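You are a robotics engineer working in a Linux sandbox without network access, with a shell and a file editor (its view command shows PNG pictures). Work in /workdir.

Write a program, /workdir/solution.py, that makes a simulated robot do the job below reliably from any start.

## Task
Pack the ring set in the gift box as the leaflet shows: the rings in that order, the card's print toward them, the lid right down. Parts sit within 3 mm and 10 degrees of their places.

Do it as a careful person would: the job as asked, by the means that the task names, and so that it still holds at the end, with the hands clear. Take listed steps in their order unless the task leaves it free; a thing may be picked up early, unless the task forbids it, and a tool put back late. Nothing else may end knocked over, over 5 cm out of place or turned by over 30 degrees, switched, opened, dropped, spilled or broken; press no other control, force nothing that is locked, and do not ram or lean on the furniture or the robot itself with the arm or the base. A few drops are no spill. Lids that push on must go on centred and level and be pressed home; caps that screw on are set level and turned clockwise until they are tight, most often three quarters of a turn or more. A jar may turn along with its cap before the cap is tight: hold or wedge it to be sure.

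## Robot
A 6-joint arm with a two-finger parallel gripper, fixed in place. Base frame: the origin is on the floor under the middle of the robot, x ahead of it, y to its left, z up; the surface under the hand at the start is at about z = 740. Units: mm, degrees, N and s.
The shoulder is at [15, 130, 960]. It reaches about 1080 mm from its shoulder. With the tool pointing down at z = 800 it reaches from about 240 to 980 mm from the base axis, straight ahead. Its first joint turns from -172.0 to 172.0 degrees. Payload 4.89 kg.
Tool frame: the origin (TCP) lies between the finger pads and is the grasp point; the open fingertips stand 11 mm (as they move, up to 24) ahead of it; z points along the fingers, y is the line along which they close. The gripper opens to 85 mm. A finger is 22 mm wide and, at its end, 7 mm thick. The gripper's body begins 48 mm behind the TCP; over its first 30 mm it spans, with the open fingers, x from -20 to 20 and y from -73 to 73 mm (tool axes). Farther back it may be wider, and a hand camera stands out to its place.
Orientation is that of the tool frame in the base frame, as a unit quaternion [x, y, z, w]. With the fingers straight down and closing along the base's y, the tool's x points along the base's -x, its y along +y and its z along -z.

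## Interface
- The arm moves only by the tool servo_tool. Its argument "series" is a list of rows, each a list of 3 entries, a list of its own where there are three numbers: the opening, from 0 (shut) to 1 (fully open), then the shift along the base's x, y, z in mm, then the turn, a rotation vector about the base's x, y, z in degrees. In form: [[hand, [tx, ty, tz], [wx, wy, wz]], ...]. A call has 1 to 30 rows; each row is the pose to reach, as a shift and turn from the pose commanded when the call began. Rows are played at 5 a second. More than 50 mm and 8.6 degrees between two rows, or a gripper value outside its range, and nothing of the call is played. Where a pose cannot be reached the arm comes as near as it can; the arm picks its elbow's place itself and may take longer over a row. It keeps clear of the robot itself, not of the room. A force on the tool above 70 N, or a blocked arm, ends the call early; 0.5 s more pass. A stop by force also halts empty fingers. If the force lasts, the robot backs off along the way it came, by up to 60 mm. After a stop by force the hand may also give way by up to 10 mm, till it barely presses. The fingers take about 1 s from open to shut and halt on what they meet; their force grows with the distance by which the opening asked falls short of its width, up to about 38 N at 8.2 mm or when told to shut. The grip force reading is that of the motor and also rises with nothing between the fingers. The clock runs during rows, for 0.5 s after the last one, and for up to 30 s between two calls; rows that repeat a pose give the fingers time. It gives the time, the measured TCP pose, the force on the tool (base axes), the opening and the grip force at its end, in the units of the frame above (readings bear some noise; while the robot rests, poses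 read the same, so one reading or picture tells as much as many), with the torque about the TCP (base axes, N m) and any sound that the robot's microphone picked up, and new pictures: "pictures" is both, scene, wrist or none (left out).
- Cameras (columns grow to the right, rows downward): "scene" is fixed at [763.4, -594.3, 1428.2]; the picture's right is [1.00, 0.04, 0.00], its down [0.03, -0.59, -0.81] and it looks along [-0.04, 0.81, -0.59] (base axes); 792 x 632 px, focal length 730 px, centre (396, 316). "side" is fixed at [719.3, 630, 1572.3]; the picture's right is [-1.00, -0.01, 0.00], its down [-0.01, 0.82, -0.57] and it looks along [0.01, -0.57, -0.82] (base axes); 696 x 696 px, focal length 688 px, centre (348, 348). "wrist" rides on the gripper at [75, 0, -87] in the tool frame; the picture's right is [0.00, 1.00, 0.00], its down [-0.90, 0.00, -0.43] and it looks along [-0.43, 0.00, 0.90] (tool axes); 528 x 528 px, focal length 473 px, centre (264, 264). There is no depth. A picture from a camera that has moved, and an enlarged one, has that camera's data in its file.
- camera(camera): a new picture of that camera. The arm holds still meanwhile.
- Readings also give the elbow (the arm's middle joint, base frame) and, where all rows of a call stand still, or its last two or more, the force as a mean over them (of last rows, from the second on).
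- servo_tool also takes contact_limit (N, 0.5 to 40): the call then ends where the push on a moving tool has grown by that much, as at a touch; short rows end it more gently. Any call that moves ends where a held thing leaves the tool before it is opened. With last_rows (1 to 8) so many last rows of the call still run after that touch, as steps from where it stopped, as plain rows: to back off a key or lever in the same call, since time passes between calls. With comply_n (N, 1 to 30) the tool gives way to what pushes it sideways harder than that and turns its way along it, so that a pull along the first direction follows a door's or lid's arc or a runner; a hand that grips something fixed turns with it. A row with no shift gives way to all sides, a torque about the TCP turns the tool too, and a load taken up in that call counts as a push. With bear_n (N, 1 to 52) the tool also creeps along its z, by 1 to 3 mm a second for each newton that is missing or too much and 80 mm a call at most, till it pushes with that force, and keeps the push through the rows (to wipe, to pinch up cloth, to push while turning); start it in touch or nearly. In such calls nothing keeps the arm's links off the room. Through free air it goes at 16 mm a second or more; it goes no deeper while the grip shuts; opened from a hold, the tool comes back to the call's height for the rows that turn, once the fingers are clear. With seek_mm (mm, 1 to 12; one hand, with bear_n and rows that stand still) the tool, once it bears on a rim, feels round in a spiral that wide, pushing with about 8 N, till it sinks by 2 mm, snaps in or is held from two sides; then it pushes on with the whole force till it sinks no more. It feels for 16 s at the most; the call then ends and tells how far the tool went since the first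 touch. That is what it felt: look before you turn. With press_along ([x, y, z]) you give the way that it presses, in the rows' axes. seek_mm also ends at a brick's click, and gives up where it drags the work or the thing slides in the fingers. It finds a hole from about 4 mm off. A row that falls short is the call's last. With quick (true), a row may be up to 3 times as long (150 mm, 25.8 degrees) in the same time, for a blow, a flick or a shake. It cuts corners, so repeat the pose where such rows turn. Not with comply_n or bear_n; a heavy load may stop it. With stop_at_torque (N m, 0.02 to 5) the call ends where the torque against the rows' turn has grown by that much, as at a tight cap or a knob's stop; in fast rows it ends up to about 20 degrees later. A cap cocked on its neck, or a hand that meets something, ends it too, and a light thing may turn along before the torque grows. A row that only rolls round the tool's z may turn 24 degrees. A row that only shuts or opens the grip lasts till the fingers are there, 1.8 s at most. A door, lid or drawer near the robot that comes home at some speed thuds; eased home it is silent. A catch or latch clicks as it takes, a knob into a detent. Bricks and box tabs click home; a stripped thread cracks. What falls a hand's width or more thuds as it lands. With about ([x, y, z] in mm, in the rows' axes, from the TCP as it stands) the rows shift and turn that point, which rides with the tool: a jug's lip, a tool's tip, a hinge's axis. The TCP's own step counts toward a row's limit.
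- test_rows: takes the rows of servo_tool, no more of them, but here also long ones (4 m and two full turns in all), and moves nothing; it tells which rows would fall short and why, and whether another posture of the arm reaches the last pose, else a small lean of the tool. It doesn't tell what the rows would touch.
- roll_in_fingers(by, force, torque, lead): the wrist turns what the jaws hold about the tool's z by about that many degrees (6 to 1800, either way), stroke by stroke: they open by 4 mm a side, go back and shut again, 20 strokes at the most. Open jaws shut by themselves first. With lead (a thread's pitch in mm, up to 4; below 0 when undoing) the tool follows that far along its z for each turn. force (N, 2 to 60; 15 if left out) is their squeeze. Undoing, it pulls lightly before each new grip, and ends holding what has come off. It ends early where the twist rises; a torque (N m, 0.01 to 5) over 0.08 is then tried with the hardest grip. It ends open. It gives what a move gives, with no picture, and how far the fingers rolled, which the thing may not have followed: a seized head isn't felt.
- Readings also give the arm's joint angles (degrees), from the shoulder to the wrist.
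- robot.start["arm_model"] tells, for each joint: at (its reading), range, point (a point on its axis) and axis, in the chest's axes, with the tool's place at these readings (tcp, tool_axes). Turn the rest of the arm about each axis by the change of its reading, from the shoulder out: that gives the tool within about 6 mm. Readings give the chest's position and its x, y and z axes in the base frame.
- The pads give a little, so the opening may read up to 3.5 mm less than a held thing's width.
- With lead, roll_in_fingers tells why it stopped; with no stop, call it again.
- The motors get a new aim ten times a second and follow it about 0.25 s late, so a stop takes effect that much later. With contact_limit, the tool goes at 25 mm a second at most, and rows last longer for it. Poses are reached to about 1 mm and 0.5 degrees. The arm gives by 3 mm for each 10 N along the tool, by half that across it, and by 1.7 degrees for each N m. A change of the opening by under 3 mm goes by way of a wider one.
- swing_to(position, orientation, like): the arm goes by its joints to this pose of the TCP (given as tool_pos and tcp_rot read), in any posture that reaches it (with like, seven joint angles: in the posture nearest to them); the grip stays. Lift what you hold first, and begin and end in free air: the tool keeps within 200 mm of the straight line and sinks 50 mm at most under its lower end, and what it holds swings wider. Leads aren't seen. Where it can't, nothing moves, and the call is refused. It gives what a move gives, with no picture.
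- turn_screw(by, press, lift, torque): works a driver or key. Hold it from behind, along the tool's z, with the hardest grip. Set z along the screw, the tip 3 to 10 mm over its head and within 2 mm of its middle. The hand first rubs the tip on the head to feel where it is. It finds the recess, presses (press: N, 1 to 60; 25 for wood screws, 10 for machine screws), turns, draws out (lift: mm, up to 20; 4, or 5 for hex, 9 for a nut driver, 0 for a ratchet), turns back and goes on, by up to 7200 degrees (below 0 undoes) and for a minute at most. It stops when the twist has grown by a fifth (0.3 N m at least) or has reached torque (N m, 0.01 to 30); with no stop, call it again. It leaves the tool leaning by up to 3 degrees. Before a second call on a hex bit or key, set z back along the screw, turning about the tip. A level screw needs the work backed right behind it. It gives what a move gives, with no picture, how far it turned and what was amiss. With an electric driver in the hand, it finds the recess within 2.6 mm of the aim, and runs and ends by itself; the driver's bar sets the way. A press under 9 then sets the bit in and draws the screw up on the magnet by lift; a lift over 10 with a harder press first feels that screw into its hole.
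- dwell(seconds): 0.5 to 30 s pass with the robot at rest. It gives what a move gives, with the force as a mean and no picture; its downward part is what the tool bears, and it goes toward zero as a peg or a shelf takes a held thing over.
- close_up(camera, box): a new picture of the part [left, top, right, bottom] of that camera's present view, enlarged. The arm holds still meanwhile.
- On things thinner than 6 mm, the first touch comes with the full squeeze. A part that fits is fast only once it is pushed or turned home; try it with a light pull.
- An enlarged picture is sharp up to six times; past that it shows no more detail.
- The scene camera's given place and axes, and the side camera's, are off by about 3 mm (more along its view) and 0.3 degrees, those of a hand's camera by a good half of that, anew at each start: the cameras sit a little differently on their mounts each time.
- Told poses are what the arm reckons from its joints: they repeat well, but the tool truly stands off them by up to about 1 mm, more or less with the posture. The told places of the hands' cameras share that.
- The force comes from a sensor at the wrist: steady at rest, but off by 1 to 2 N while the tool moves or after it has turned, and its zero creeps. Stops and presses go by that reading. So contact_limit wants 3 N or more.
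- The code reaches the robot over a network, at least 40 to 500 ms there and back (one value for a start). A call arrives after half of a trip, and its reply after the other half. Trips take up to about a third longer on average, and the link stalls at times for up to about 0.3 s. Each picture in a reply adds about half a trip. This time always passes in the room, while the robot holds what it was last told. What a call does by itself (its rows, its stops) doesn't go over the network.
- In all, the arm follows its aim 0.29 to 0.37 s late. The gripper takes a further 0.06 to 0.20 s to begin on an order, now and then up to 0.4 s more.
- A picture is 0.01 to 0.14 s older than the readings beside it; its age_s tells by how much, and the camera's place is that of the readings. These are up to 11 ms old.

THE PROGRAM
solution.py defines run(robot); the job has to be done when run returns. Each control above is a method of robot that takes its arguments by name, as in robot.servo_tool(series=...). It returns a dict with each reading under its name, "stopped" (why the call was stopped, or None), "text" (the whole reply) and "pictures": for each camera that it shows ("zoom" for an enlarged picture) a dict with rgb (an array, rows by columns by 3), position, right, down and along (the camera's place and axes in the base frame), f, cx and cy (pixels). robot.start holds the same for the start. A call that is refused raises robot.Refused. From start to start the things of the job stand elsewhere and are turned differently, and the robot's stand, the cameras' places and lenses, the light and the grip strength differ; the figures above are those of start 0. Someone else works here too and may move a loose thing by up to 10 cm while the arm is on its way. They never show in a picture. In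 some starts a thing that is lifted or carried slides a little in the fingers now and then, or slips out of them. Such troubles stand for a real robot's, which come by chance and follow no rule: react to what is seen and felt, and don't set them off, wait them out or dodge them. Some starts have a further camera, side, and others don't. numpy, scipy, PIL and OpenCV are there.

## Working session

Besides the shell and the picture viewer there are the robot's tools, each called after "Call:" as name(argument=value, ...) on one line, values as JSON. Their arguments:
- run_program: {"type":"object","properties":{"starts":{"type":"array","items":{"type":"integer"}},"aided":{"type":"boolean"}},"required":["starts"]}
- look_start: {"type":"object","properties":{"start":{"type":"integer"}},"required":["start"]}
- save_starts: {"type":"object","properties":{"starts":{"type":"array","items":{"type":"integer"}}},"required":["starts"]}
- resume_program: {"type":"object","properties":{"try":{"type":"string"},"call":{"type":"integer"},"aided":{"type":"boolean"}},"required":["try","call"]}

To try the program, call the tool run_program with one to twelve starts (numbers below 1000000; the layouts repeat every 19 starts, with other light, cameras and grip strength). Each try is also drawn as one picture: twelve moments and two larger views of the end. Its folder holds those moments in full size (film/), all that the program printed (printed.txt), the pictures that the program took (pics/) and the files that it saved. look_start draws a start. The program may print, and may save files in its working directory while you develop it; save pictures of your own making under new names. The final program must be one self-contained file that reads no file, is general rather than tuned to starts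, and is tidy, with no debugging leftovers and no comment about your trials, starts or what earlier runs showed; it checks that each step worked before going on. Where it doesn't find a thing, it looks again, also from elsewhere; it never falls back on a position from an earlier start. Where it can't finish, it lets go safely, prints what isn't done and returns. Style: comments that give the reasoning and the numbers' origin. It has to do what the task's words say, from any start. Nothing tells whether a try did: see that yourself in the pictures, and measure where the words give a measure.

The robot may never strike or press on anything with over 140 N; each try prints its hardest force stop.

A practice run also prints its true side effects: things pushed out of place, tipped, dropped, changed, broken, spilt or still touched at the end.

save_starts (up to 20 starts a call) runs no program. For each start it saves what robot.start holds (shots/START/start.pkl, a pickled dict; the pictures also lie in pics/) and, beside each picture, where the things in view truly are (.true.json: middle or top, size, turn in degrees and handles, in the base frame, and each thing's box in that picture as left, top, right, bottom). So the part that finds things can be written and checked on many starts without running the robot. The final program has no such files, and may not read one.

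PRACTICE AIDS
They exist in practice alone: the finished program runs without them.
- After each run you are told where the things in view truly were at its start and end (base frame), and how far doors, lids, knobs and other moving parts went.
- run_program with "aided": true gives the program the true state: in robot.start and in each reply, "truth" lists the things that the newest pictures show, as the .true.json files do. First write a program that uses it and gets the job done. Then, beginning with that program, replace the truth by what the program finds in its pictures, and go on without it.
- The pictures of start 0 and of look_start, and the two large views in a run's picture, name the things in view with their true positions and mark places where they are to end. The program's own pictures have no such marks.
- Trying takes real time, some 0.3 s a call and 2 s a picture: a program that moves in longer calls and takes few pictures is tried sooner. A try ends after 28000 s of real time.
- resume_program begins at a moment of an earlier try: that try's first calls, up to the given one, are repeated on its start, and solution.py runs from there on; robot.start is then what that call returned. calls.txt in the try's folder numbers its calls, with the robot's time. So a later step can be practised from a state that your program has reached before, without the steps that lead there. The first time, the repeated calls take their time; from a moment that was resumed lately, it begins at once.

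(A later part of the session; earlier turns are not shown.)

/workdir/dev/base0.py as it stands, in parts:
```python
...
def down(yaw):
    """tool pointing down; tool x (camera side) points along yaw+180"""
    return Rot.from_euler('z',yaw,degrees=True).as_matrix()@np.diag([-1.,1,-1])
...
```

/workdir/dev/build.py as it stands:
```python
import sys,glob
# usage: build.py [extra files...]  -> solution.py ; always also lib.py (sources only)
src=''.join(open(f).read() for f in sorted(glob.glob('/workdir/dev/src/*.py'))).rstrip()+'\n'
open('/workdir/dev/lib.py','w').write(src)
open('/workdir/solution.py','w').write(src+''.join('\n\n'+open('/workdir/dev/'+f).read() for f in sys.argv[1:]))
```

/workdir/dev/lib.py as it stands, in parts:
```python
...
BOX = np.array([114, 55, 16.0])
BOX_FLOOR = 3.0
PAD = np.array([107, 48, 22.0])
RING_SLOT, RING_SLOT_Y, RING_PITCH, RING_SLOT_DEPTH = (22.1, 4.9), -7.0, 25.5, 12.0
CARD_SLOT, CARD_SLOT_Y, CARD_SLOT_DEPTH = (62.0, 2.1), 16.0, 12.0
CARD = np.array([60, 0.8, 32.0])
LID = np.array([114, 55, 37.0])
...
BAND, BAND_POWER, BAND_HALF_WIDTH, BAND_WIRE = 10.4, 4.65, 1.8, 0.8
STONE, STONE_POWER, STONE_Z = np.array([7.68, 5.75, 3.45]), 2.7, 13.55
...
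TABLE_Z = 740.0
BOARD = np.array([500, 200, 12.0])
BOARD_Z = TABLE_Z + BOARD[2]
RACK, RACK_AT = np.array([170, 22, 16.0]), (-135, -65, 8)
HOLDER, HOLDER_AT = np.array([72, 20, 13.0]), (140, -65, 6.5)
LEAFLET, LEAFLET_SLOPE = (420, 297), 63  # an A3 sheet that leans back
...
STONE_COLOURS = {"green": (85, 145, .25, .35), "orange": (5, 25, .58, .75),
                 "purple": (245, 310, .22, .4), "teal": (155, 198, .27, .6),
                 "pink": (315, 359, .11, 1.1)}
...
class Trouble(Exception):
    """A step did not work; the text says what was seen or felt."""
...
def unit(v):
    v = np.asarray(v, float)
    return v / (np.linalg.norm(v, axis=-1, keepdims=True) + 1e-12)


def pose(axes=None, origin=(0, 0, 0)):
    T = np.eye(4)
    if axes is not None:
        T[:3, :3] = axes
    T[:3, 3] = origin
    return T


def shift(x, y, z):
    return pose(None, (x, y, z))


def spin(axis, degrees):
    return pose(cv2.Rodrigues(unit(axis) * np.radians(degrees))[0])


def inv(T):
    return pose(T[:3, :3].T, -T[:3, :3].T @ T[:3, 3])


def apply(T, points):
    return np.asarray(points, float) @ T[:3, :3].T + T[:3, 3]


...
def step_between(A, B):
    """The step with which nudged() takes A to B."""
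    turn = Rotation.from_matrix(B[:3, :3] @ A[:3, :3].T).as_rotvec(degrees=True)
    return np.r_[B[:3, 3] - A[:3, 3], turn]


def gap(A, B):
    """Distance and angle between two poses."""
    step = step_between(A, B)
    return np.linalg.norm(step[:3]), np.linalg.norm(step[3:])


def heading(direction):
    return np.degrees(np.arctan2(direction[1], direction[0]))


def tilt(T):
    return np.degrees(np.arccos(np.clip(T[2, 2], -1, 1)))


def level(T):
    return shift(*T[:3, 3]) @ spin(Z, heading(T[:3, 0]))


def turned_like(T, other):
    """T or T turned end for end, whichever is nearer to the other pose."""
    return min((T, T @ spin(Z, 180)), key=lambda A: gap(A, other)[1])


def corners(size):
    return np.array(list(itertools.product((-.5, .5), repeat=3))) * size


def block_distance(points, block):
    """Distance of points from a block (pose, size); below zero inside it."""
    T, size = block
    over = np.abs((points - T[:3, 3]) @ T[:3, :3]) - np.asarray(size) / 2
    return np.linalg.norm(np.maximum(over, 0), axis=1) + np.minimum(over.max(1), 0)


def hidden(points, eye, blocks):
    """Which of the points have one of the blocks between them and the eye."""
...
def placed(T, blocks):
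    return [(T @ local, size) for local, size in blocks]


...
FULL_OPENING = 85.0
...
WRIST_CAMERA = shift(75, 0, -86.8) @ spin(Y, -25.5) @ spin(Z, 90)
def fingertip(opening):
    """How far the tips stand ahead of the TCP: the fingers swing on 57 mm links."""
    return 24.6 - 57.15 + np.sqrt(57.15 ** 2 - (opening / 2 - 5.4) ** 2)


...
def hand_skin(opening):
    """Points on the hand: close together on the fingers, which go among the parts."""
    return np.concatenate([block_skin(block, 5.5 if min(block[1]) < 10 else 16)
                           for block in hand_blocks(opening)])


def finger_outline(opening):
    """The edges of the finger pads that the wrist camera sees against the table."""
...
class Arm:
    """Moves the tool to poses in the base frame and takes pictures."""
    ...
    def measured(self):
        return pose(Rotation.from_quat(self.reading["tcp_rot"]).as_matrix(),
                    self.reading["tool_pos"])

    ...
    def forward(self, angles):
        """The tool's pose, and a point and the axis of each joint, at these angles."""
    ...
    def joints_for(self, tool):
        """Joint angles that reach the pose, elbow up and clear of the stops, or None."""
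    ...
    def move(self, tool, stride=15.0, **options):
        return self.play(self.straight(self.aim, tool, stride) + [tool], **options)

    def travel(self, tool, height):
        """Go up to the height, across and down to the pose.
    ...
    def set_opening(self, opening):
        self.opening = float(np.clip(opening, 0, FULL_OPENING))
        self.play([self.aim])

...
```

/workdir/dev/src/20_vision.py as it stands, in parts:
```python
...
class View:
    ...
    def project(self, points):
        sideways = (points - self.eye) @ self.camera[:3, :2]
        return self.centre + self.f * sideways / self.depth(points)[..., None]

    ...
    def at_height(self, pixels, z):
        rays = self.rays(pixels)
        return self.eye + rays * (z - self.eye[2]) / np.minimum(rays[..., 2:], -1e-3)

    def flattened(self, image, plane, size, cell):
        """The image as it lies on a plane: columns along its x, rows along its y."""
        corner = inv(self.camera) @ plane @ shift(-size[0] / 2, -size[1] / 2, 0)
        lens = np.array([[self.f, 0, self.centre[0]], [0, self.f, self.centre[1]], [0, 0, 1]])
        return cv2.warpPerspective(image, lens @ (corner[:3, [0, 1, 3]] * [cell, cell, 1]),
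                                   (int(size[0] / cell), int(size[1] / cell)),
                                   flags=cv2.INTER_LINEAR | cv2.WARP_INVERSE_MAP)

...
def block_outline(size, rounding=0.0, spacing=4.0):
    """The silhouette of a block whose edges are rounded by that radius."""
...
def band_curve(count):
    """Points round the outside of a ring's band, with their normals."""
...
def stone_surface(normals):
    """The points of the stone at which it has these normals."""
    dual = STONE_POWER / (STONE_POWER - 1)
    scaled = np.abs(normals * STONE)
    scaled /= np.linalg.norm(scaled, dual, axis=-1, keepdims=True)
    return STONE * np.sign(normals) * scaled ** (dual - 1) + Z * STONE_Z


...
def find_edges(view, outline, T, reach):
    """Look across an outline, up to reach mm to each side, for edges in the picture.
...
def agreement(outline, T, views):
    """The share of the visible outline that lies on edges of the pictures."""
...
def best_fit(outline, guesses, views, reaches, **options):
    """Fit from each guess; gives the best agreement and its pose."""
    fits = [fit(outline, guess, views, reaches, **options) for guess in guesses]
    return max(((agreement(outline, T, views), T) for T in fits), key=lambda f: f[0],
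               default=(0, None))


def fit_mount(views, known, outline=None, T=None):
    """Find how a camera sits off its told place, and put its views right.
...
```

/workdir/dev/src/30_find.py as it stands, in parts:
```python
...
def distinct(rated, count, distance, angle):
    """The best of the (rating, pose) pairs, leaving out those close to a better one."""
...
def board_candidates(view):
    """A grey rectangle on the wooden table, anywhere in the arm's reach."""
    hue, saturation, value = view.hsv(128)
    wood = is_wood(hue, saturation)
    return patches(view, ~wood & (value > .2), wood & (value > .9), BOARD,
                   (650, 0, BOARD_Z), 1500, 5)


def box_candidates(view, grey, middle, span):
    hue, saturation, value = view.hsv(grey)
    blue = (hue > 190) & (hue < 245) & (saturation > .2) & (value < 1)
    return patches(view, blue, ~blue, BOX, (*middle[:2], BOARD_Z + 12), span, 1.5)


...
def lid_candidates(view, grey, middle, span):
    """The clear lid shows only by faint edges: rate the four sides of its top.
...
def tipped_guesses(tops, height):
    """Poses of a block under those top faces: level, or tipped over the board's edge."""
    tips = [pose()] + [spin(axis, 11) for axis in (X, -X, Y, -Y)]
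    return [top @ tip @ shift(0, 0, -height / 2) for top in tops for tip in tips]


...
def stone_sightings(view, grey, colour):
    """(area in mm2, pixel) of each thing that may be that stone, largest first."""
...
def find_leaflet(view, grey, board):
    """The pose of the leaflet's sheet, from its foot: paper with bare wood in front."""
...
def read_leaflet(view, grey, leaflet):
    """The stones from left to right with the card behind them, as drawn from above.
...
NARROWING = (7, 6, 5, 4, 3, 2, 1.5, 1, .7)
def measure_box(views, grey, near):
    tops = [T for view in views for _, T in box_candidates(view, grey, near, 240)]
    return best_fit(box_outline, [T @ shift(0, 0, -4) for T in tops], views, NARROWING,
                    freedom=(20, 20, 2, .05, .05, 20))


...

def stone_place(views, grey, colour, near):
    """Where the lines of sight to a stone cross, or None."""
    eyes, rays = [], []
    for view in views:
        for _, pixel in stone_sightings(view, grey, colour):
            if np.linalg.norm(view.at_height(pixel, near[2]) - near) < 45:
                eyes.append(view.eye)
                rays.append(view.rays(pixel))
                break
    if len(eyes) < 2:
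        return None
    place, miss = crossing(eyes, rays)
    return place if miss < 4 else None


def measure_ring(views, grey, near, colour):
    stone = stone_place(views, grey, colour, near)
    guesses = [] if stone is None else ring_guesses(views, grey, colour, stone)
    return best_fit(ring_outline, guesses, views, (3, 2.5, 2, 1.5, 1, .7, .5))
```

```bash
cd /workdir/dev; python3 - <<'E'
s=open('src/30_find.py').read()
s=s.replace('''def stone_place(''','''def print_forward(views, card):
    """The card's pose, turned so that its print, the side with black ink, is toward -y."""
    view = max(views, key=lambda v: abs(unit(v.eye - card[:3, 3]) @ card[:3, 1]))
    face = view.flattened(view.lab[..., 0], card @ shift(0, 0, 7) @ spin(X, 90), (44, 12), .2)
    inked = (face < .65 * np.median(face)).mean() > .03
    return card if inked == (apply(inv(card), view.eye)[1] < 0) else card @ spin(Z, 180)


def measure_card(views, guesses):
    rating, card = best_fit(card_outline, guesses, views, NARROWING[4:], freedom=(5, 2, 5, 8, 5, 5))
    return rating, print_forward(views, card)


def stone_place(''')
open('src/30_find.py','w').write(s)
E
cat > src/50_world.py <<'E'
# ------------------------------------------------------------------------- the bench
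OUTLINES = {"box": box_outline, "pad": pad_outline, "card": card_outline, "lid": lid_outline,
            **dict.fromkeys(STONE_COLOURS, ring_outline)}
RING_BLOCKS = [(pose(), (2 * BAND, 2 * BAND_HALF_WIDTH, 2 * BAND)), (shift(0, 0, STONE_Z), 2 * STONE)]
BLOCKS = {"box": [(pose(), BOX)], "pad": [(pose(), PAD)], "card": [(pose(), CARD)],
          "lid": [(pose(), LID)], **dict.fromkeys(STONE_COLOURS, RING_BLOCKS)}
# Right fits agree by 0.85 or more, the faint lid's by 0.75; wrong ones by far less.
SURE = {"box": .7, "pad": .7, "card": .65, "lid": .6, **dict.fromkeys(STONE_COLOURS, .8)}
# Side of the enlarged picture that holds a part with some room round it.
SPANS = {"box": 160, "pad": 160, "card": 100, "lid": 175, **dict.fromkeys(STONE_COLOURS, 64)}
# Nothing on the table is taller than the shut box.
CLEAR_Z = BOARD_Z + BOX[2] + LID[2] + 8


def lowest_point(name, T):
    if name not in STONE_COLOURS:
        return apply(T, corners(BLOCKS[name][0][1]))[:, 2].min()
    band = apply(T, band_curve(64)[0])[:, 2].min() - BAND_HALF_WIDTH * abs(T[2, 1])
    return min(band, apply(T, stone_surface(-T[2, :3]))[2])


class Bench:
    """What stands where. It moves the wrist camera about to find that out."""

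    def __init__(self, arm):
        self.arm = arm
        self.board = self.leaflet = self.grey = None
        self.things = {}    # name -> pose when last measured
        self.overview = []  # the latest pictures of the whole board
        self.surveys = 0

    # ---- room to move
    def floors(self, rise=0.0):
        """Table and board; the board a little wider, for the error of its pose."""
        board = shift(0, 0, rise) @ self.board
        return [(board @ shift(0, 0, -BOARD[2] - 200), (3000, 3000, 400)),
                (board @ shift(0, 0, -BOARD[2] / 2), BOARD + (3, 3, 0))]

    def obstacles(self, *but):
        blocks = [(self.board @ shift(*RACK_AT), RACK), (self.board @ shift(*HOLDER_AT), HOLDER)]
        if self.leaflet is not None:
            blocks.append((self.leaflet @ shift(0, 0, -40), (LEAFLET[0] + 30, LEAFLET[1] + 20, 96)))
        for name, T in self.things.items():
            if name not in but:
                blocks += placed(T, BLOCKS[name])
        return blocks

    @staticmethod
    def room(points, blocks):
        return min(block_distance(points, block).min() for block in blocks)

    def effort(self, tool, angles=None):
        """Degrees that the joints turn to reach a pose; None if the arm has no room there."""
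        goal = self.arm.joints_for(tool)
        if goal is None:
            return None
        # The wrist's three housings each fit in a ball of 75 mm radius.
        wrist = np.r_[self.arm.forward(goal)[1][4:6], [apply(tool, (0, 0, -242))]]
        if self.room(wrist, self.floors() + self.obstacles()) < 85:
            return None
        return np.abs(goal - (self.arm.reading["joint angles"] if angles is None else angles)).max()

    def go(self, tool, hanging=0.0):
        """Travel to a pose with the fingers, or what hangs so far below the TCP, clear."""
        self.arm.travel(tool, CLEAR_Z + max(28, hanging))

    # ---- looking
    def look_at(self, point, distance, lean, dislike):
        """Aim the wrist camera at a point, leaning by about that much from straight down.

        dislike(camera pose) weighs the directions to look from, in degrees of detour.
        """
        skin, options = hand_skin(FULL_OPENING)[::3], []
        for more, yaw in itertools.product((0, 12, 24), range(0, 360, 30)):
            camera = (shift(*point) @ spin(Z, heading(self.board[:3, 1]) + yaw)
                      @ spin(Y, 180 - lean - more) @ spin(Z, 90) @ shift(0, 0, -distance))
            tool = camera @ inv(WRIST_CAMERA)
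            effort = self.effort(tool)
            if effort is not None and self.room(apply(tool, skin), self.obstacles()) > 20:
                options.append((.3 * effort + 3 * more + dislike(camera), tool))
        if not options:
            raise Trouble("no place to look from")
        self.go(min(options, key=lambda option: option[0])[1])
        if self.arm.opening < FULL_OPENING:
            self.arm.set_opening(FULL_OPENING)

    def look_along_board(self, x, y, distance, lean, yaw=0):
        """A whole picture of a place on the board, looking toward its y turned by yaw."""
        wanted = (self.board @ spin(Z, yaw))[:3, 1]
        self.look_at(apply(self.board, (x, y, 0)), distance, lean,
                     lambda camera: -400 * unit(camera[:2, 1]) @ wanted[:2])
        return self.arm.view()

    def find_board(self):
        """The board's rough pose from the fixed cameras, or else from high above."""
        for bearing in (None, 0, 30, -30):
            if bearing is not None:
                self.arm.travel(spin(Z, bearing) @ shift(480, 0, 1200) @ spin(Y, 180), 0)
            rating, board = max((found for camera in self.arm.lenses
                                 for found in board_candidates(self.arm.view(camera))),
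                                key=lambda found: found[0])
            if rating > .5:
                # Its front, with the rack, is toward the robot.
                self.board = board if board[:3, 1] @ board[:3, 3] > 0 else board @ spin(Z, 180)
                return
        raise Trouble("the packing board is not to be seen")

    def survey(self):
        """Pictures of the board and the table round it, from other places each time."""
        y, lean, yaw = ((-25, 5, 0), (-90, 20, -90), (-70, 20, 90), (50, 15, 0))[self.surveys % 4]
        self.surveys += 1
        self.overview = [self.look_along_board(x, y, 390, lean, yaw) for x in (-240, -30, 200)]

    def get_bearings(self):
        """Find board, box and leaflet, and calibrate the wrist camera. Gives the rings' order."""
        self.find_board()
        view = self.look_along_board(0, 0, 390, 5)
        self.grey = np.median(view.flattened(view.rgb, self.board, (300, 160), 3), (0, 1))
        box = box_candidates(view, self.grey, self.board[:3, 3], 500)[0][1]
        order = self.study_leaflet()

        # The fingers show where the camera sits; the box, seen from three sides, how it points.
        x, y, _ = apply(inv(self.board), box[:3, 3])
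        views, fingers = [], []
        for yaw in (90, 0, -90):
            views.append(self.look_along_board(x, y, 210, 25.5, yaw))
            fingers.append((views[-1], finger_outline(self.arm.width), self.arm.aim))
            views.append(self.arm.view("wrist", box[:3, 3], SPANS["box"]))
        self.arm.set_opening(40)
        views.append(self.arm.view())
        fingers.append((views[-1], finger_outline(self.arm.width), self.arm.aim))
        fit_mount(views, fingers)
        rating, box = measure_box(views[1::2], self.grey, box[:3, 3])
        error, box = fit_mount(views, fingers, box_outline, box)
        if agreement(box_outline, box, views) < SURE["box"]:
            raise Trouble("the gift box is not to be seen")
        self.arm.mount_error["wrist"] = error
        self.things["box"] = turned_like(level(box), self.board)

        self.survey()
        self.board[2, 3] = box[2, 3] - BOX[2] / 2
        body = self.board @ shift(0, 0, -BOARD[2] / 2)
        guesses = [body @ shift(x, y, 0) for x in (-24, -12, 0, 12, 24) for y in (-8, 0, 8)]
        rating, body = best_fit(block_outline(BOARD, .5, 8), guesses, self.overview,
                                (12, 10) + NARROWING, freedom=(30, 30, .01, .001, .001, 5))
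        if rating < .4:
            raise Trouble("the board's edges are not to be seen")
        self.board = level(body @ shift(0, 0, BOARD[2] / 2))
        return order

    def study_leaflet(self):
        for x, y in ((0, 300), (120, 280), (-100, 280), (60, 360)):
            view = self.look_along_board(x, y, 600, 42)
            self.leaflet = find_leaflet(view, self.grey, self.board)
            order = self.leaflet is not None and read_leaflet(view, self.grey, self.leaflet)
            if order:
                return order
        raise Trouble("the leaflet cannot be read")

    def likely_places(self, name):
        """Where the overview shows something like that part, most likely first."""
        rated = []
        for view in self.overview:
            middle = view.at_height(view.centre, BOARD_Z)
            if name in STONE_COLOURS:
                found = [(area, shift(*view.at_height(pixel, BOARD_Z + 8)))
                         for area, pixel in stone_sightings(view, self.grey, name)]
            elif name == "lid":
                found = [best_fit(lid_outline, tipped_guesses([top], LID[2]), self.overview,
                                  NARROWING[:7])
                         for _, top in lid_candidates(view, self.grey, middle, 520)]
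            elif name == "card":
                found = [(1, self.board @ shift(*HOLDER_AT[:2], 19))]
            else:
                search = pad_candidates if name == "pad" else box_candidates
                found = search(view, self.grey, middle, 520)
            printed = [(self.leaflet, (LEAFLET[0] + 20, LEAFLET[1] + 20, 6))]
            rated += [(rating, T) for rating, T in found if rating > .3 and not hidden(
                view.at_height([view.project(T[:3, 3])], TABLE_Z), view.eye, printed)[0]]
        return [T[:3, 3] for _, T in distinct(rated, 2, 25, 180)]

    def measure(self, name, near):
        """Look at a place from two sides or more. Gives the part's pose if it is there."""
        views, blocks = [], self.obstacles(name, "lid")
        small = name in STONE_COLOURS or name == "card"
        probes = near + corners((14, 14, 14)) * small

        def dislike(camera):
            sight = camera[:3, 2]
            alike = max((sight @ view.camera[:3, 2] for view in views), default=0)
            edge_on = name == "card" and abs(unit(sight[:2]) @ self.board[:2, 1]) < .4
            return (1200 * max(0, alike - .8) + 200 * edge_on
                    + 60 * hidden(probes, camera[:3, 3], blocks).mean())

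        for _ in range(4):
            self.look_at(near, 200 if small else 225, 35 if name == "card" else 28, dislike)
            views.append(self.arm.view("wrist", near, SPANS[name]))
            views[-1].blocks += blocks
            if len(views) < 2:
                continue
            if name in STONE_COLOURS:
                rating, T = measure_ring(views, self.grey, near, name)
            elif name == "card":
                rating, T = measure_card(views, [pose(self.board[:3, :3], near) @ shift(0, 0, z)
                                                 for z in (0, 5, 10)])
            else:
                rating, T = {"box": measure_box, "pad": measure_pad,
                             "lid": measure_lid}[name](views, self.grey, near)
            DEBUG("measure", name, rating, T, views)
            if rating > SURE[name] - .05 * (len(views) - 2):
                self.things[name] = T
                return T
            if rating < .35:
                break
        return None

    def locate(self, name):
        """Measure a part: where it was, then where the overview shows it, then anew."""
        if name in self.things:
            T = self.things.pop(name)
            if self.measure(name, apply(T, Z * 4)) is not None:
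                return self.things[name]
            self.survey()
        for _ in range(4):
            for near in self.likely_places(name):
                if self.measure(name, near) is not None:
                    return self.things[name]
            self.survey()
        raise Trouble(f"the {name} is not to be seen")


E
cat > src/60_job.py <<'E'
# ----------------------------------------------------------------------------- grips
class Grip:
    """A way to hold a part: the tool's pose in the part's frame, and how it rates.

    The pads close along `closing` on `point`, which lies `depth` behind the fingertips
    and `aside` off the fingers' middle. They come and go `spare` wider than the part.
    """

    def __init__(self, point, closing, approach, width, depth, aside, spare, cost):
        axes = np.stack([np.cross(closing, approach), closing, approach], 1)
        self.tool = pose(axes, point) @ shift(-aside, 0, depth - fingertip(width))
        self.width, self.spare, self.cost = width, spare, cost


def leaning(axis, degrees):
    """The way from above, turned about an axis."""
    return apply(spin(axis, degrees), -Z)


def top_grips(size, depth, spares, offsets):
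    """Grips from above across a block's width; those that lean are for a long reach."""
    for way, lean, x, spare in itertools.product((1, -1), (0, 10, -10, 20, -20, 32, -32), offsets, spares):
        # The tips' lower corner is what goes `depth` below the top.
        point = [x, 0, size[2] / 2 - depth + 11 * abs(np.sin(np.radians(lean)))]
        yield Grip(point, way * Y, leaning(Y, lean), size[1], 0, 0, spare,
                   abs(lean) + abs(x) + 10 * (spare < spares[0]))


def stone_grips():
    """Across the stone: the only grip that leaves room for the rings in the next slots."""
    for way, lean, aside, spare in itertools.product((1, -1), range(-45, 46, 15), (0, 4, -4, 7, -7), (9, 4)):
        yield Grip(Z * STONE_Z, way * Y, leaning(Y, lean), 11, 5, aside, spare,
                   abs(lean) / 2 + 2 * abs(aside) + 8 * (spare < 9))


def band_grips():
    """Across the band, or from band to stone, from any side: for rings that lie."""
    holds = [(depth, side * (11 - edge)) for depth, edge in ((5, 5), (3.5, 3.5), (2.6, 2.6), (2.1, 2.1), (1.7, 1.7))
             for side in (1, -1)] + [(5, 0), (2.5, 0)]
    for way, lean, (depth, aside), spare in itertools.product((1, -1), range(0, 360, 10), holds, (9, 4)):
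        cost = 30 / depth + abs(aside) / 2 + 8 * (spare < 9)
        yield Grip(Z * 2, way * X, leaning(X, lean), 2 * BAND, depth, aside, spare, cost)
    for way, approach, aside, spare in itertools.product((1, -1), (Y, -Y), (0, 4, -4, 7, -7), (9, 4)):
        for lean in (-9, 0, 9):  # a lying ring slopes by 9 degrees
            yield Grip(Z * 3.3, way * leaning(X, lean), apply(spin(X, lean), approach), 27.4, 3, aside,
                       spare, 30 + abs(aside) + 8 * (spare < 9))


def final_grips(name):
    if name == "pad":  # 9 mm of it stand above the box's rim
        return top_grips(PAD, 7.8, (16, 7), (0, 12, -12, 25, -25))
    if name == "lid":
        return top_grips(LID, 20, (16, 7), (0, 12, -12, 25, -25))
    if name == "card":
        return top_grips(CARD, 11, (8,), (0,))
    return stone_grips()


def backed_off(tool, distance):
    """The pose that much higher, moved so that the pads slide along what they held."""
    closing = tool[:3, 1]
    return shift(*distance * unit(Z - closing * closing[2])) @ tool


def slant_cost(tool):
    return (180 - tilt(tool)) ** 2 / 100


# --------------------------------------------------------------------------- the job
class Packer:
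    """Picks the parts up and puts them in their places."""

    def __init__(self, robot):
        self.arm = Arm(robot)
        self.bench = Bench(self.arm)
        self.order = []
        self.held = self.grip = None  # the name of the part in the fingers, and its Grip

    def home(self, name):
        """Where a part belongs, and by how much it goes into its opening."""
        things = self.bench.things
        box = turned_like(things["box"], self.bench.board)
        if name == "pad":
            return box @ shift(0, 0, BOX_FLOOR + (PAD[2] - BOX[2]) / 2), BOX[2] - BOX_FLOOR
        top = level(things["pad"] @ shift(0, 0, PAD[2] / 2))
        if name == "lid":
            proud = BOX_FLOOR + PAD[2] - BOX[2]
            return top @ shift(0, 0, LID[2] / 2 - proud), proud
        if name == "card":
            return top @ shift(0, CARD_SLOT_Y, CARD[2] / 2 - CARD_SLOT_DEPTH), CARD_SLOT_DEPTH
        x = (self.order.index(name) - 1.5) * RING_PITCH
        return top @ shift(x, RING_SLOT_Y, BAND - RING_SLOT_DEPTH), RING_SLOT_DEPTH

    def homes(self, name):
        """Rings and lid may go in either way round; pad and card may not."""
        home = self.home(name)[0]
        return [home] if name in ("pad", "card") else [home, home @ spin(Z, 180)]

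    def is_home(self, name):
        """Well within the task's 3 mm and 10 degrees; pad and lid must lie quite flat."""
        distance, angle = (1.5, 2) if name in ("pad", "lid") else (2, 8)
        gaps = (gap(self.bench.things[name], home) for home in self.homes(name))
        return any(d < distance and a < angle for d, a in gaps)

    def free_spot(self, name):
        """The place on the board, near its middle, with the most room round it."""
        bench = self.bench
        spots = np.array([(x, y, 5) for x in range(-190, 200, 10) for y in range(-60, 60, 10)])
        points = apply(bench.board, spots)
        room = np.min([block_distance(points, block) for block in bench.obstacles(name)], 0)
        x, y, _ = spots[np.argmax(np.minimum(room, 60) - np.abs(spots[:, 0]) / 12)]
        return bench.board @ shift(x, y, 0)

    # ---- planning
    def plan(self, name, grips, goals):
        """The best grip and goal with room for the hand at both ends, or None."""
        bench, part = self.bench, self.bench.things[name]
        blocks = bench.obstacles(name)
        # The arm's idea of height drifts by up to 1 mm over the table. The part rests on
        # board or table, so it shows their height right here.
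        low = lowest_point(name, part) - bench.board[2, 3]
        rise = min((low, low + BOARD[2]), key=abs)
        floors = bench.floors(rise if abs(rise) < 2 else 0)
        skins = {}

        def tightness(tool, grip, floors):
            """A cost for the hand's lack of room at a pose; infinite if it has none."""
            key = grip.width, grip.spare
            if key not in skins:
                skins[key] = np.r_[hand_skin(grip.width + grip.spare), hand_skin(grip.width)]
            skin = apply(tool, skins[key])
            if bench.room(skin, floors) < .6:
                return np.inf
            # Parts of the hand far from the tips are known less well, and swing wider.
            doubt = np.clip(-skins[key][:, 2] / 15, 0, 6)
            room = min((block_distance(skin, block) - doubt).min() for block in blocks)
            return np.inf if room < .4 else 30 / min(room, 5) - 6

        best = np.inf, None
        ranked = sorted(((grip.cost + slant_cost(part @ grip.tool)
                          + min(slant_cost(goal @ grip.tool) for goal in goals), grip)
                         for grip in grips), key=lambda option: option[0])
        for cost, grip in ranked:
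            if cost > min(best[0], 130):
                break
            tool = part @ grip.tool
            cost += tightness(tool, grip, floors)
            if cost >= best[0] or None in (bench.effort(tool), bench.effort(backed_off(tool, 35))):
                continue
            cost += bench.effort(tool) / 60
            angles = self.arm.joints_for(tool)
            for goal in goals:
                effort = bench.effort(goal @ grip.tool, angles)
                if effort is not None and cost + effort / 20 < best[0]:
                    total = cost + effort / 20 + tightness(goal @ grip.tool, grip, bench.floors())
                    best = min(best, (total, (grip, goal)), key=lambda option: option[0])
        DEBUG("plan", name, best, part)
        return best[1]

    def plan_turning_over(self, name):
        """Stand a ring up on a free spot; failing that, lay it there for the next go."""
        spots = [self.free_spot(name) @ spin(Z, yaw) for yaw in range(0, 360, 30)]
        grips = list(band_grips())
        for attitudes in ([pose()], [spin(X, 81), spin(X, -81)]):
            goals = [spot @ shift(0, 0, -lowest_point(name, attitude)) @ attitude
                     for spot in spots for attitude in attitudes]
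            plan = self.plan(name, grips, goals)
            if plan:
                return plan
        return None

    # ---- handling
    def check_hold(self):
        """The pads give a little, so a held part reads up to 3.5 mm too narrow."""
        if not -3.5 < self.arm.width - self.grip.width < 3:
            name, self.held = self.held, None
            raise Trouble(f"the {name} is not in the fingers: they read {self.arm.width} mm")

    def pick(self, name, grip):
        arm, bench = self.arm, self.bench
        part = bench.things[name]
        arm.set_opening(grip.width + grip.spare)
        bench.go(backed_off(part @ grip.tool, 30))
        # A last look: the part may have been moved, and this posture has its own error.
        view = arm.view("wrist", part[:3, 3], SPANS[name])
        view.blocks += bench.obstacles(name, "lid")
        rating, part = best_fit(OUTLINES[name], [part], [view], (2, 1.5, 1, .7, .5),
                                freedom=(.3, .3, .15, .05, .05, .1))
        DEBUG("last", name, rating, part, [view])
        if rating < SURE[name] - .25:
            raise Trouble(f"the {name} is no longer where it was")
        if arm.move(backed_off(part @ grip.tool, 6), 5, contact_limit=6) or \
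                arm.move(part @ grip.tool, 2, contact_limit=6):
            raise Trouble(f"the fingers met something on the way to the {name}")
        arm.set_opening(grip.width - 6)
        self.held, self.grip = name, grip
        del bench.things[name]
        DEBUG("gripped", name)
        self.check_hold()
        arm.move(backed_off(arm.aim, 20), 4)
        self.check_hold()

    def sight_held(self, goal, target):
        """Measure how the part sits in the fingers; gives the goal as now seen.

        The same pictures show the target (box or pad), so the arm's and the cameras'
        errors drop out. The wrist camera sees a ring or the card only edge-on; the
        fixed cameras, set right on the target, add the view from the side.
        """
        arm, bench, name = self.arm, self.bench, self.held
        guess = arm.aim @ inv(self.grip.tool)
        views = [arm.view("wrist", guess[:3, 3], SPANS[name])]
        guess = arm.aim @ inv(self.grip.tool)
        if target:
            before = bench.things[target]
            wide = arm.view("wrist", before[:3, 3], 130)
            in_front = bench.obstacles(target, "lid") + placed(guess, BLOCKS[name]) * (name != "lid")
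            wide.blocks += in_front
            rating, now = best_fit(OUTLINES[target], [before], [wide], (1.5, 1, .7, .5),
                                   freedom=(.3, .3, .05, .01, .01, .1))
            DEBUG("target", target, rating, now, [wide], before)
            if rating > .5:
                bench.things[target], goal = now, now @ inv(before) @ goal
            for camera in arm.lenses:
                if camera != "wrist" and name not in ("pad", "lid"):
                    view = arm.view(camera, before[:3, 3] + 20 * Z, 130)
                    hand, view.blocks = view.blocks, view.blocks + in_front
                    known = [(view, OUTLINES[n], bench.things[n]) for n in ("box", "pad")]
                    error, _ = fit_mount([view], known)
                    rating = agreement(pad_outline, bench.things["pad"], [view])
                    DEBUG("fixed", camera, rating, error)
                    if rating > .5:
                        arm.mount_error[camera] = error
                        view.blocks = hand + bench.obstacles("lid")
                        views.append(view)
        # Between the pads a part can slide, and swing about the line along which they close.
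        tool = arm.aim
        rating, part = best_fit(OUTLINES[name], [guess], views, (2, 1.5, 1, .7, .5), freedom=(.7, .7, .7, 3, 3, 1.5))
        if rating < SURE[name]:
            pivot = tool @ shift(0, 0, fingertip(self.grip.width) - 4)
            guesses = [pivot @ shift(x, 0, z) @ spin(Y, swing) @ inv(pivot) @ guess
                       for x in (-4, 0, 4) for z in (0, 4, -4) for swing in (0, 12, -12, 25, -25)]
            other = best_fit(OUTLINES[name], guesses, views, NARROWING[4:], freedom=(2, 2, 2, 8, 8, 4))
            if other[0] > rating + .05:
                rating, part = other
        DEBUG("held", name, rating, part, views, guess)
        if rating < .4:
            raise Trouble(f"the {name} does not show in the fingers")
        self.grip.tool = inv(part) @ tool
        return goal

    def carry(self, goal, above):
        reach = np.abs(self.grip.tool[:3, 3]).max() + BLOCKS[self.held][0][1][2] / 2
        self.bench.go(shift(0, 0, above) @ goal @ self.grip.tool, reach)
        self.check_hold()

    def lower(self, goal, above):
        """Bring the part down from that height by feel. Gives how far short it stopped."""
        arm, tool = self.arm, goal @ self.grip.tool
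        # The arm ignores steps under about 1 mm, so come onto the line from 2 mm aside.
        arm.move(shift(1.5, 1.5, above + 3) @ tool, 5)
        arm.move(shift(0, 0, above) @ tool, 5)
        stopped = arm.move(shift(0, 0, -.7) @ tool, 1, contact_limit=4)
        DEBUG("lowered", self.held, stopped, step_between(tool, arm.measured))
        return arm.measured[2, 3] - tool[2, 3]

    def let_go(self):
        arm, name = self.arm, self.held
        self.bench.things[name] = arm.aim @ inv(self.grip.tool)
        self.held = None
        arm.set_opening(self.grip.width + self.grip.spare)
        arm.move(backed_off(arm.aim, 30), 6)

    def set_down(self, goal):
        self.carry(goal, 15)
        self.lower(self.sight_held(goal, None), 3)
        self.let_go()

    def insert(self, goal):
        name = self.held
        depth = self.home(name)[1]
        self.carry(goal, 36 if name == "lid" else depth + 10)
        for x, y in ((0, 0), (0, 0), (.7, 0), (-.7, 0), (0, .6), (0, -.6), (1.5, 0), (-1.5, 0)):
            goal = self.sight_held(goal, "box" if name == "pad" else "pad")
            if self.lower(goal @ shift(x, y, 0), depth + 3) < 3:
                self.let_go()
                return
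            self.arm.move(shift(0, 0, depth + 10) @ goal @ self.grip.tool, 3)
            self.check_hold()
        raise Trouble(f"the {name} does not go in")

    def pack(self, name):
        """Work on a part until it is seen to be in its place."""
        for _ in range(8):
            try:
                self.bench.locate(name)
                if self.is_home(name):
                    return
                plan = self.plan(name, final_grips(name), self.homes(name))
                if plan:
                    self.pick(name, plan[0])
                    self.insert(plan[1])
                    continue
                plan = name in STONE_COLOURS and self.plan_turning_over(name)
                if not plan:
                    raise Trouble(f"the fingers have no room at the {name}")
                self.pick(name, plan[0])
                self.set_down(plan[1])
            except Trouble as trouble:
                print(f"{trouble}; trying again")
                self.arm.move(backed_off(self.arm.aim, 30), 6)
        raise Trouble(f"the {name} could not be put in its place")

    def run(self):
        self.order = self.bench.get_bearings()
        print("The leaflet's order:", ", ".join(self.order))
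        for name in ["lid", "card", *STONE_COLOURS]:
            self.bench.locate(name)
        for name in ["pad", *self.order, "card", "lid"]:
            self.pack(name)


def run(robot):
    Packer(robot).run()
E
cat > x_debug.py <<'E'
import pickle, time, traceback
np.set_printoptions(precision=2,suppress=True,linewidth=200)
_S={'truth':{},'n':0,'calls':0,'last':None}
def _tr(name,T):
    key={'box':'blue gift box','pad':'ring pad','card':'care card','lid':'clear lid'}.get(name,name+' stone ring'); t=_S['truth'].get(key)
    if T is None: return 'none'
    c=apply(T,Z*3.2*(name in STONE_COLOURS)); s='at %s yaw %.1f tilt %.1f'%(c.round(1),heading(T[:3,0]),tilt(T))
    return s+(' TRUE %s %s %s'%(t['centre'],t['yaw'],t['tilt']) if t else '')
def DEBUG(kind,name,*a):
    r=_S['last']; pre='[%d %.0fs] %s %s'%(_S['calls'],r['time'],kind,name)
    if kind in('measure','last','held','target'):
        rating,T,views=a[:3]; _S['n']+=1
        print(pre,'#%d'%_S['n'],'%.2f/%d'%(rating,len(views)),_tr(name,T),*(['d',step_between(pose(),inv(a[3])@T)] if len(a)>3 else []))
        ims=[]
        for v in views:
            im=v.rgb.copy()
            if T is not None:
                P,_,off,cl=find_edges(v,OUTLINES[name],T,.5)
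                for p,c in zip(v.project(P),cl): cv2.circle(im,tuple(np.int32(np.round(p*16))),16,(255,0,0) if c>.5 else (0,0,255),-1,cv2.LINE_AA,4)
            ims.append(cv2.resize(im,(im.shape[1]*528//im.shape[0],528)))
        cv2.imwrite('d%03d_%s_%s.jpg'%(_S['n'],kind,name),np.hstack(ims)[...,::-1])
        pickle.dump((kind,name,rating,T,[{k:x for k,x in v.__dict__.items() if k!='lab'} for v in views],a[3:]),open('d%03d.pkl'%_S['n'],'wb'))
    elif kind=='plan':
        cost,p=a[0]
        print(pre,'%.0f'%cost,*([] if p is None else ['w',p[0].width,'spare',p[0].spare,'cost %.0f'%p[0].cost,'slants %.0f %.0f'%(180-tilt(a[1]@p[0].tool),180-tilt(p[1]@p[0].tool)),'goal',p[1][:3,3]]))
    elif kind=='fixed': print(pre,'%.2f'%a[0],step_between(pose(),a[1]))
    else: print(pre,*a,'w',r['gripper_width'],r['finger_force'],'F',r['force'])
class _Proxy:
    def __init__(s,r): s.r=r; s.start=r.start; s.Refused=r.Refused; _S['last']=r.start
    def __getattr__(s,n):
        def f(**k):
            r=getattr(s.r,n)(**k); _S['calls']+=1
            for t in r.get('truth') or []: _S['truth'][t['name']]=t
            if 'tool_pos' in r: _S['last']=r
            known=('stopped','text','time','tool_pos','tcp_rot','force','wrist_torque','gripper_width','finger_force','joint angles','elbow',"joints allow a turn about the tool's z of",'chest position','chest axes','truth','pictures')
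            extra={k:v for k,v in r.items() if k not in known and 'mean' not in k}
            if n=='servo_tool' and (extra or r['stopped']): print('   [%d]'%_S['calls'],'NOTE',r['stopped'],extra)
            return r
        return f
_run=run
def run(robot):
    try: _run(_Proxy(robot))
    except Exception: print(traceback.format_exc()[-900:])
E
python3 build.py x_debug.py
```

```text
(no output)
```

Call:
run_program(starts=[4], aided=true)

```text
start 4: the program ran to its end; ended at 569 s after 316 calls; force stops 0; side effects: none; picture: runs/008_start4/film.png
truly, at the start (base frame, mm): ring pad middle [448.0, 215.0, 757.0], turned -22.0 degrees; green stone ring middle [687.0, 158.0, 766.0], turned -65.0 degrees; orange stone ring middle [581.0, 204.0, 766.0], turned 149.0 degrees; purple stone ring middle [637.0, 116.0, 766.0], turned -15.0 degrees; teal stone ring middle [549.0, 279.0, 754.0], turned 120.0 degrees; care card middle [786.0, -63.0, 771.0], turned -45.0 degrees; clear lid middle [878.0, -6.0, 770.0], turned -45.0 degrees; pink stone ring middle [591.0, 132.0, 772.0], turned -45.0 degrees; ring packing board middle [733.0, 82.0, 754.0], turned -45.0 degrees
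truly, at the end (base frame, mm): ring pad middle [760.0, 110.0, 767.0], turned -45.0 degrees; green stone ring middle [729.0, 133.0, 781.0], turned -45.0 degrees; orange stone ring middle [747.0, 114.0, 781.0], turned 134.0 degrees; purple stone ring middle [764.0, 96.0, 781.0], turned -45.0 degrees; teal stone ring middle [783.0, 78.0, 781.0], turned -47.0 degrees; care card middle [786.0, -63.0, 771.0], turned -45.0 degrees; clear lid middle [878.0, -6.0, 770.0], turned -45.0 degrees; ring packing board middle [733.0, 82.0, 754.0], turned -45.0 degrees; blue gift box middle [760.0, 111.0, 760.0], turned -45.0 degrees; pink stone ring middle [591.0, 132.0, 772.0], turned -45.0 degrees; ring set leaflet middle [945.0, 283.0, 873.0], turned -41.0 degrees
.77/3 at [785.  -62.2 771.4] yaw -44.8 tilt 0.4 TRUE [786.0, -63.0, 771.0] -45.0 0
[261 472s] plan card inf
the fingers have no room at the card; trying again
[266 480s] measure card #48 0.65/2 at [784.8 -62.2 780.1] yaw -45.0 tilt 1.4 TRUE [786.0, -63.0, 771.0] -45.0 0
[266 480s] plan card inf
the fingers have no room at the card; trying again
[271 488s] measure card #49 0.67/2 at [784.8 -62.5 780.8] yaw -45.0 tilt 3.6 TRUE [786.0, -63.0, 771.0] -45.0 0
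[271 488s] plan card inf
the fingers have no room at the card; trying again
[276 496s] measure card #50 0.58/2 at [784.8 -62.5 781.6] yaw -44.9 tilt 6.0 TRUE [786.0, -63.0, 771.0] -45.0 0
[278 501s] measure card #51 0.45/3 at [784.7 -62.5 781.2] yaw -44.8 tilt 5.8 TRUE [786.0, -63.0, 771.0] -45.0 0
[280 505s] measure card #52 0.33/4 at [784.6 -62.7 780.2] yaw -45.0 tilt 2.1 TRUE [786.0, -63.0, 771.0] -45.0 0
[290 521s] measure card #53 0.69/2 at [788.5 -61.7 767.5] yaw -46.1 tilt 2.2 TRUE [786.0, -63.0, 771.0] -45.0 0
[290 521s] plan card inf
the fingers have no room at the card; trying again
[295 530s] measure card #54 0.68/2 at [788.  -61.6 767.1] yaw -46.7 tilt 2.7 TRUE [786.0, -63.0, 771.0] -45.0 0
[295 530s] plan card inf
the fingers have no room at the card; trying again
[300 538s] measure card #55 0.67/2 at [787.9 -61.4 767.9] yaw -47.3 tilt 3.8 TRUE [786.0, -63.0, 771.0] -45.0 0
[300 538s] plan card inf
the fingers have no room at the card; trying again
[305 546s] measure card #56 0.64/2 at [787.8 -61.4 767.8] yaw -47.2 tilt 3.4 TRUE [786.0, -63.0, 771.0] -45.0 0
[308 554s] measure card #57 0.40/3 at [785.8 -61.9 771.2] yaw -46.2 tilt 0.9 TRUE [786.0, -63.0, 771.0] -45.0 0
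[310 558s] measure card #58 0.80/4 at [785.1 -62.1 771.3] yaw -44.9 tilt 0.7 TRUE [786.0, -63.0, 771.0] -45.0 0
[310 558s] plan card inf
the fingers have no room at the card; trying again
[315 566s] measure card #59 0.75/2 at [785.2 -62.  771.1] yaw -44.7 tilt 2.2 TRUE [786.0, -63.0, 771.0] -45.0 0
[315 566s] plan card inf
the fingers have no room at the card; trying again
Traceback (most recent call last):
  File "solution.py", line 1444, in run
    try: _run(_Proxy(robot))
         ~~~~^^^^^^^^^^^^^^^
  File "solution.py", line 1400, in run
    Packer(robot).run()
    ~~~~~~~~~~~~~~~~~^^
  File "solution.py", line 1396, in run
    self.pack(name)
    ~~~~~~~~~^^^^^^
  File "solution.py", line 1388, in pack
    raise Trouble(f"the {name} could not be put in its place")
<run_path>.Trouble: the card could not be put in its place
```

```bash
cd /workdir; d=$(ls -d runs/* | tail -1); cut -c1-200 $d/printed.txt | head -60
```

```text
The leaflet's order: green, orange, purple, teal
[30 50s] measure lid #1 0.72/2 at [876.9  -5.7 770.5] yaw 135.0 tilt 0.3 TRUE [878.0, -6.0, 770.0] -45.0 0
[34 57s] measure card #2 0.57/2 at [788.8 -62.7 772. ] yaw -45.0 tilt 6.3 TRUE [786.0, -63.0, 771.0] -45.0 0
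[36 61s] measure card #3 0.69/3 at [785.9 -61.8 771.7] yaw -44.6 tilt 1.0 TRUE [786.0, -63.0, 771.0] -45.0 0
[40 68s] measure green #4 0.90/2 at [686.5 159.1 765.8] yaw -64.9 tilt 0.3 TRUE [687.0, 158.0, 766.0] -65.0 0
[44 74s] measure orange #5 0.94/2 at [579.5 205.1 765.4] yaw -31.6 tilt 0.1 TRUE [581.0, 204.0, 766.0] 149.0 0
[48 81s] measure purple #6 0.92/2 at [635.8 116.3 765.6] yaw 165.4 tilt 0.1 TRUE [637.0, 116.0, 766.0] -15.0 0
[52 88s] measure teal #7 0.95/2 at [547.8 279.2 753.8] yaw 119.7 tilt 0.0 TRUE [549.0, 279.0, 754.0] 120.0 0
[56 96s] measure pink #8 0.88/2 at [590.6 132.1 771.4] yaw -45.0 tilt 0.7 TRUE [591.0, 132.0, 772.0] -45.0 0
[60 103s] measure pad #9 0.95/2 at [447.4 216.3 757.4] yaw -22.3 tilt 7.0 TRUE [448.0, 215.0, 757.0] -22.0 7
[60 103s] plan pad 23 w 48.0 spare 16 cost 0 slants 7 0 goal [760.1  111.12 765.79]
[63 108s] last pad #10 0.96/1 at [447.4 216.2 757.3] yaw -22.2 tilt 7.0 TRUE [448.0, 215.0, 757.0] -22.0 7
[66 114s] gripped pad w 48.0 25.2 F [-0.1, 0.4, 0.5]
[70 121s] target box #11 0.60/1 at [760.1 111.2 759.8] yaw -45.0 tilt 0.0 TRUE [761.0, 110.0, 760.0] -45.0 0 d [-0.01  0.06  0.   -0.   -0.    0.01]
[70 121s] held pad #12 0.93/1 at [760.9 111.5 788.3] yaw -45.2 tilt 0.2 TRUE [761.0, 111.0, 788.0] -45.0 0 d [ 0.09 -0.03 -0.09 -0.22  0.22 -0.05]
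[73 129s] lowered pad None [ 0.55 -0.06  1.02  0.1   0.26 -0.22] w 48.0 24.7 F [-0.8, -0.3, 3.0]
[80 140s] measure pad #13 0.93/2 at [759.9 111.2 766.8] yaw -45.1 tilt 0.3 TRUE [761.0, 110.0, 767.0] -45.0 0
[84 147s] measure green #14 0.93/2 at [686.5 159.3 765.8] yaw 115.4 tilt 0.5 TRUE [687.0, 158.0, 766.0] -65.0 0
[84 147s] plan green 1 w 11 spare 9 cost 0 slants 1 0 goal [727.95 133.35 776.19]
[87 152s] last green #15 0.86/1 at [686.6 159.1 765.8] yaw 115.4 tilt 0.5 TRUE [687.0, 158.0, 766.0] -65.0 0
[90 158s] gripped green w 10.8 25.2 F [-0.3, -0.5, 0.1]
[94 163s] target pad #16 0.90/1 at [759.8 111.2 766.8] yaw -45.1 tilt 0.3 TRUE [761.0, 110.0, 767.0] -45.0 0 d [-0.05 -0.16  0.    0.   -0.    0.01]
[95 163s] fixed scene 0.96 [-0.87 -0.95  1.95  0.15 -0.03  0.29]
[96 163s] fixed side 0.96 [-0.15 -0.7  -2.22  0.14  0.07  0.02]
[96 163s] held green #17 0.71/3 at [727.5 133.5 801.3] yaw 134.6 tilt 0.4 TRUE [728.0, 133.0, 801.0] -45.0 1 d [ 0.18  0.29  0.31  0.4  -0.24 -0.3 ]
[99 174s] lowered green None [1.42 0.41 1.06 0.22 0.07 0.18] w 10.8 25.4 F [-0.2, 0.5, 2.2]
[106 185s] measure green #18 0.74/2 at [728.  133.3 780.6] yaw -47.1 tilt 2.4 TRUE [729.0, 133.0, 781.0] -45.0 0
[108 189s] measure green #19 0.78/3 at [728.  133.3 780.5] yaw -46.8 tilt 2.5 TRUE [729.0, 133.0, 781.0] -45.0 0
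[112 196s] measure orange #20 0.93/2 at [579.6 205.2 765.7] yaw 148.2 tilt 0.2 TRUE [581.0, 204.0, 766.0] 149.0 0
[112 196s] plan orange 3 w 11 spare 9 cost 0 slants 0 0 goal [745.79 115.2  776.19]
[115 203s] last orange #21 0.88/1 at [579.4 205.1 765.6] yaw 148.2 tilt 0.2 TRUE [581.0, 204.0, 766.0] 149.0 0
[118 210s] gripped orange w 10.8 25.6 F [0.5, 0.6, -0.6]
[122 215s] target pad #22 0.90/1 at [759.9 111.3 766.8] yaw -45.2 tilt 0.3 TRUE [761.0, 110.0, 767.0] -45.0 0 d [ 0.03  0.2   0.   -0.    0.   -0.02]
[123 215s] fixed scene 0.96 [-0.62 -1.17  0.81  0.14 -0.05  0.26]
[124 215s] fixed side 0.97 [-0.06 -0.9  -2.5   0.13  0.06 -0.03]
[124 215s] held orange #23 0.75/3 at [745.9 115.4 801.5] yaw 135.5 tilt 0.4 TRUE [747.0, 114.0, 801.0] 135.0 1 d [-0.14  0.13  0.15  0.61  0.27  0.59]
[127 225s] lowered orange None [ 0.99  0.24  1.31 -0.07 -0.23  0.21] w 10.8 25.7 F [-0.4, -0.1, 3.5]
[134 237s] measure orange #24 0.86/2 at [746.5 115.4 780.5] yaw 133.6 tilt 0.5 TRUE [747.0, 115.0, 781.0] 134.0 0
[138 244s] measure purple #25 0.93/2 at [635.9 116.2 765.5] yaw -15.2 tilt 0.5 TRUE [637.0, 116.0, 766.0] -15.0 0
[138 244s] plan purple 6 w 11 spare 9 cost 0 slants 0 0 goal [763.94  97.24 776.2 ]
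[141 249s] last purple #26 0.83/1 at [635.9 116.2 765.5] yaw -15.2 tilt 0.5 TRUE [637.0, 116.0, 766.0] -15.0 0
[144 254s] gripped purple w 10.8 22.7 F [-0.2, -0.1, 1.2]
[148 260s] target pad #27 0.92/1 at [760.2 111.2 766.8] yaw -45.2 tilt 0.3 TRUE [761.0, 110.0, 767.0] -45.0 0 d [ 0.21  0.15  0.01  0.    0.   -0.04]
[149 260s] fixed scene 0.97 [-0.51 -1.02  1.17  0.14 -0.06  0.22]
[150 260s] fixed side 0.98 [-0.22 -0.54 -2.66  0.14  0.07 -0.05]
[150 260s] held purple #28 0.74/3 at [763.8  97.3 802. ] yaw -45.0 tilt 0.5 TRUE [765.0, 97.0, 802.0] -45.0 1 d [-0.23  0.07  0.4   0.48  0.28  0.11]
   [153] NOTE stopped in row 17: the force on the tool changed by as much as was asked; the commanded pose now lies on the row's line, as far along as the tool got {'stopped in row 17': "the force on 
[153 270s] lowered purple stopped in row 17: the force on the tool changed by as much as was asked; the commanded pose now lies on the row's line, as far along as the tool got [ 0.61 -0.39  1.44 -0.1 
[160 284s] measure purple #29 0.84/2 at [764.1  96.8 780.3] yaw 132.1 tilt 1.6 TRUE [765.0, 96.0, 781.0] -46.0 0
[164 291s] measure teal #30 0.96/2 at [547.7 279.3 753.8] yaw 120.2 tilt 0.4 TRUE [549.0, 279.0, 754.0] 120.0 0
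[164 291s] plan teal 2 w 11 spare 9 cost 0 slants 0 0 goal [782.16  79.1  776.2 ]
[167 296s] last teal #31 0.84/1 at [547.7 279.4 753.8] yaw 120.2 tilt 0.4 TRUE [549.0, 279.0, 754.0] 120.0 0
[170 302s] gripped teal w 10.8 22.2 F [-0.2, -0.6, -0.3]
   [172] NOTE stopped in row 11: the held thing left the tool; the commanded pose is now the measured one {'stopped in row 11': 'the held thing left the tool; the commanded pose is now the measured on
stopped on the way: stopped in row 11: the held thing left the tool; the commanded pose is now the measured one; trying again
[178 317s] measure teal #32 0.00/2 none
[188 336s] measure teal #33 0.92/2 at [543.6 348.3 743.7] yaw -27.7 tilt 80.6 TRUE [545.0, 348.0, 744.0] -28.0 81
[188 336s] plan teal inf
[188 336s] plan teal 58 w 20.8 spare 9 cost 19 slants 51 30 goal [700.71  33.65 762.19]
[191 343s] last teal #34 0.95/1 at [543.3 348.1 743.4] yaw -27.7 tilt 80.6 TRUE [545.0, 348.0, 744.0] -28.0 81
```

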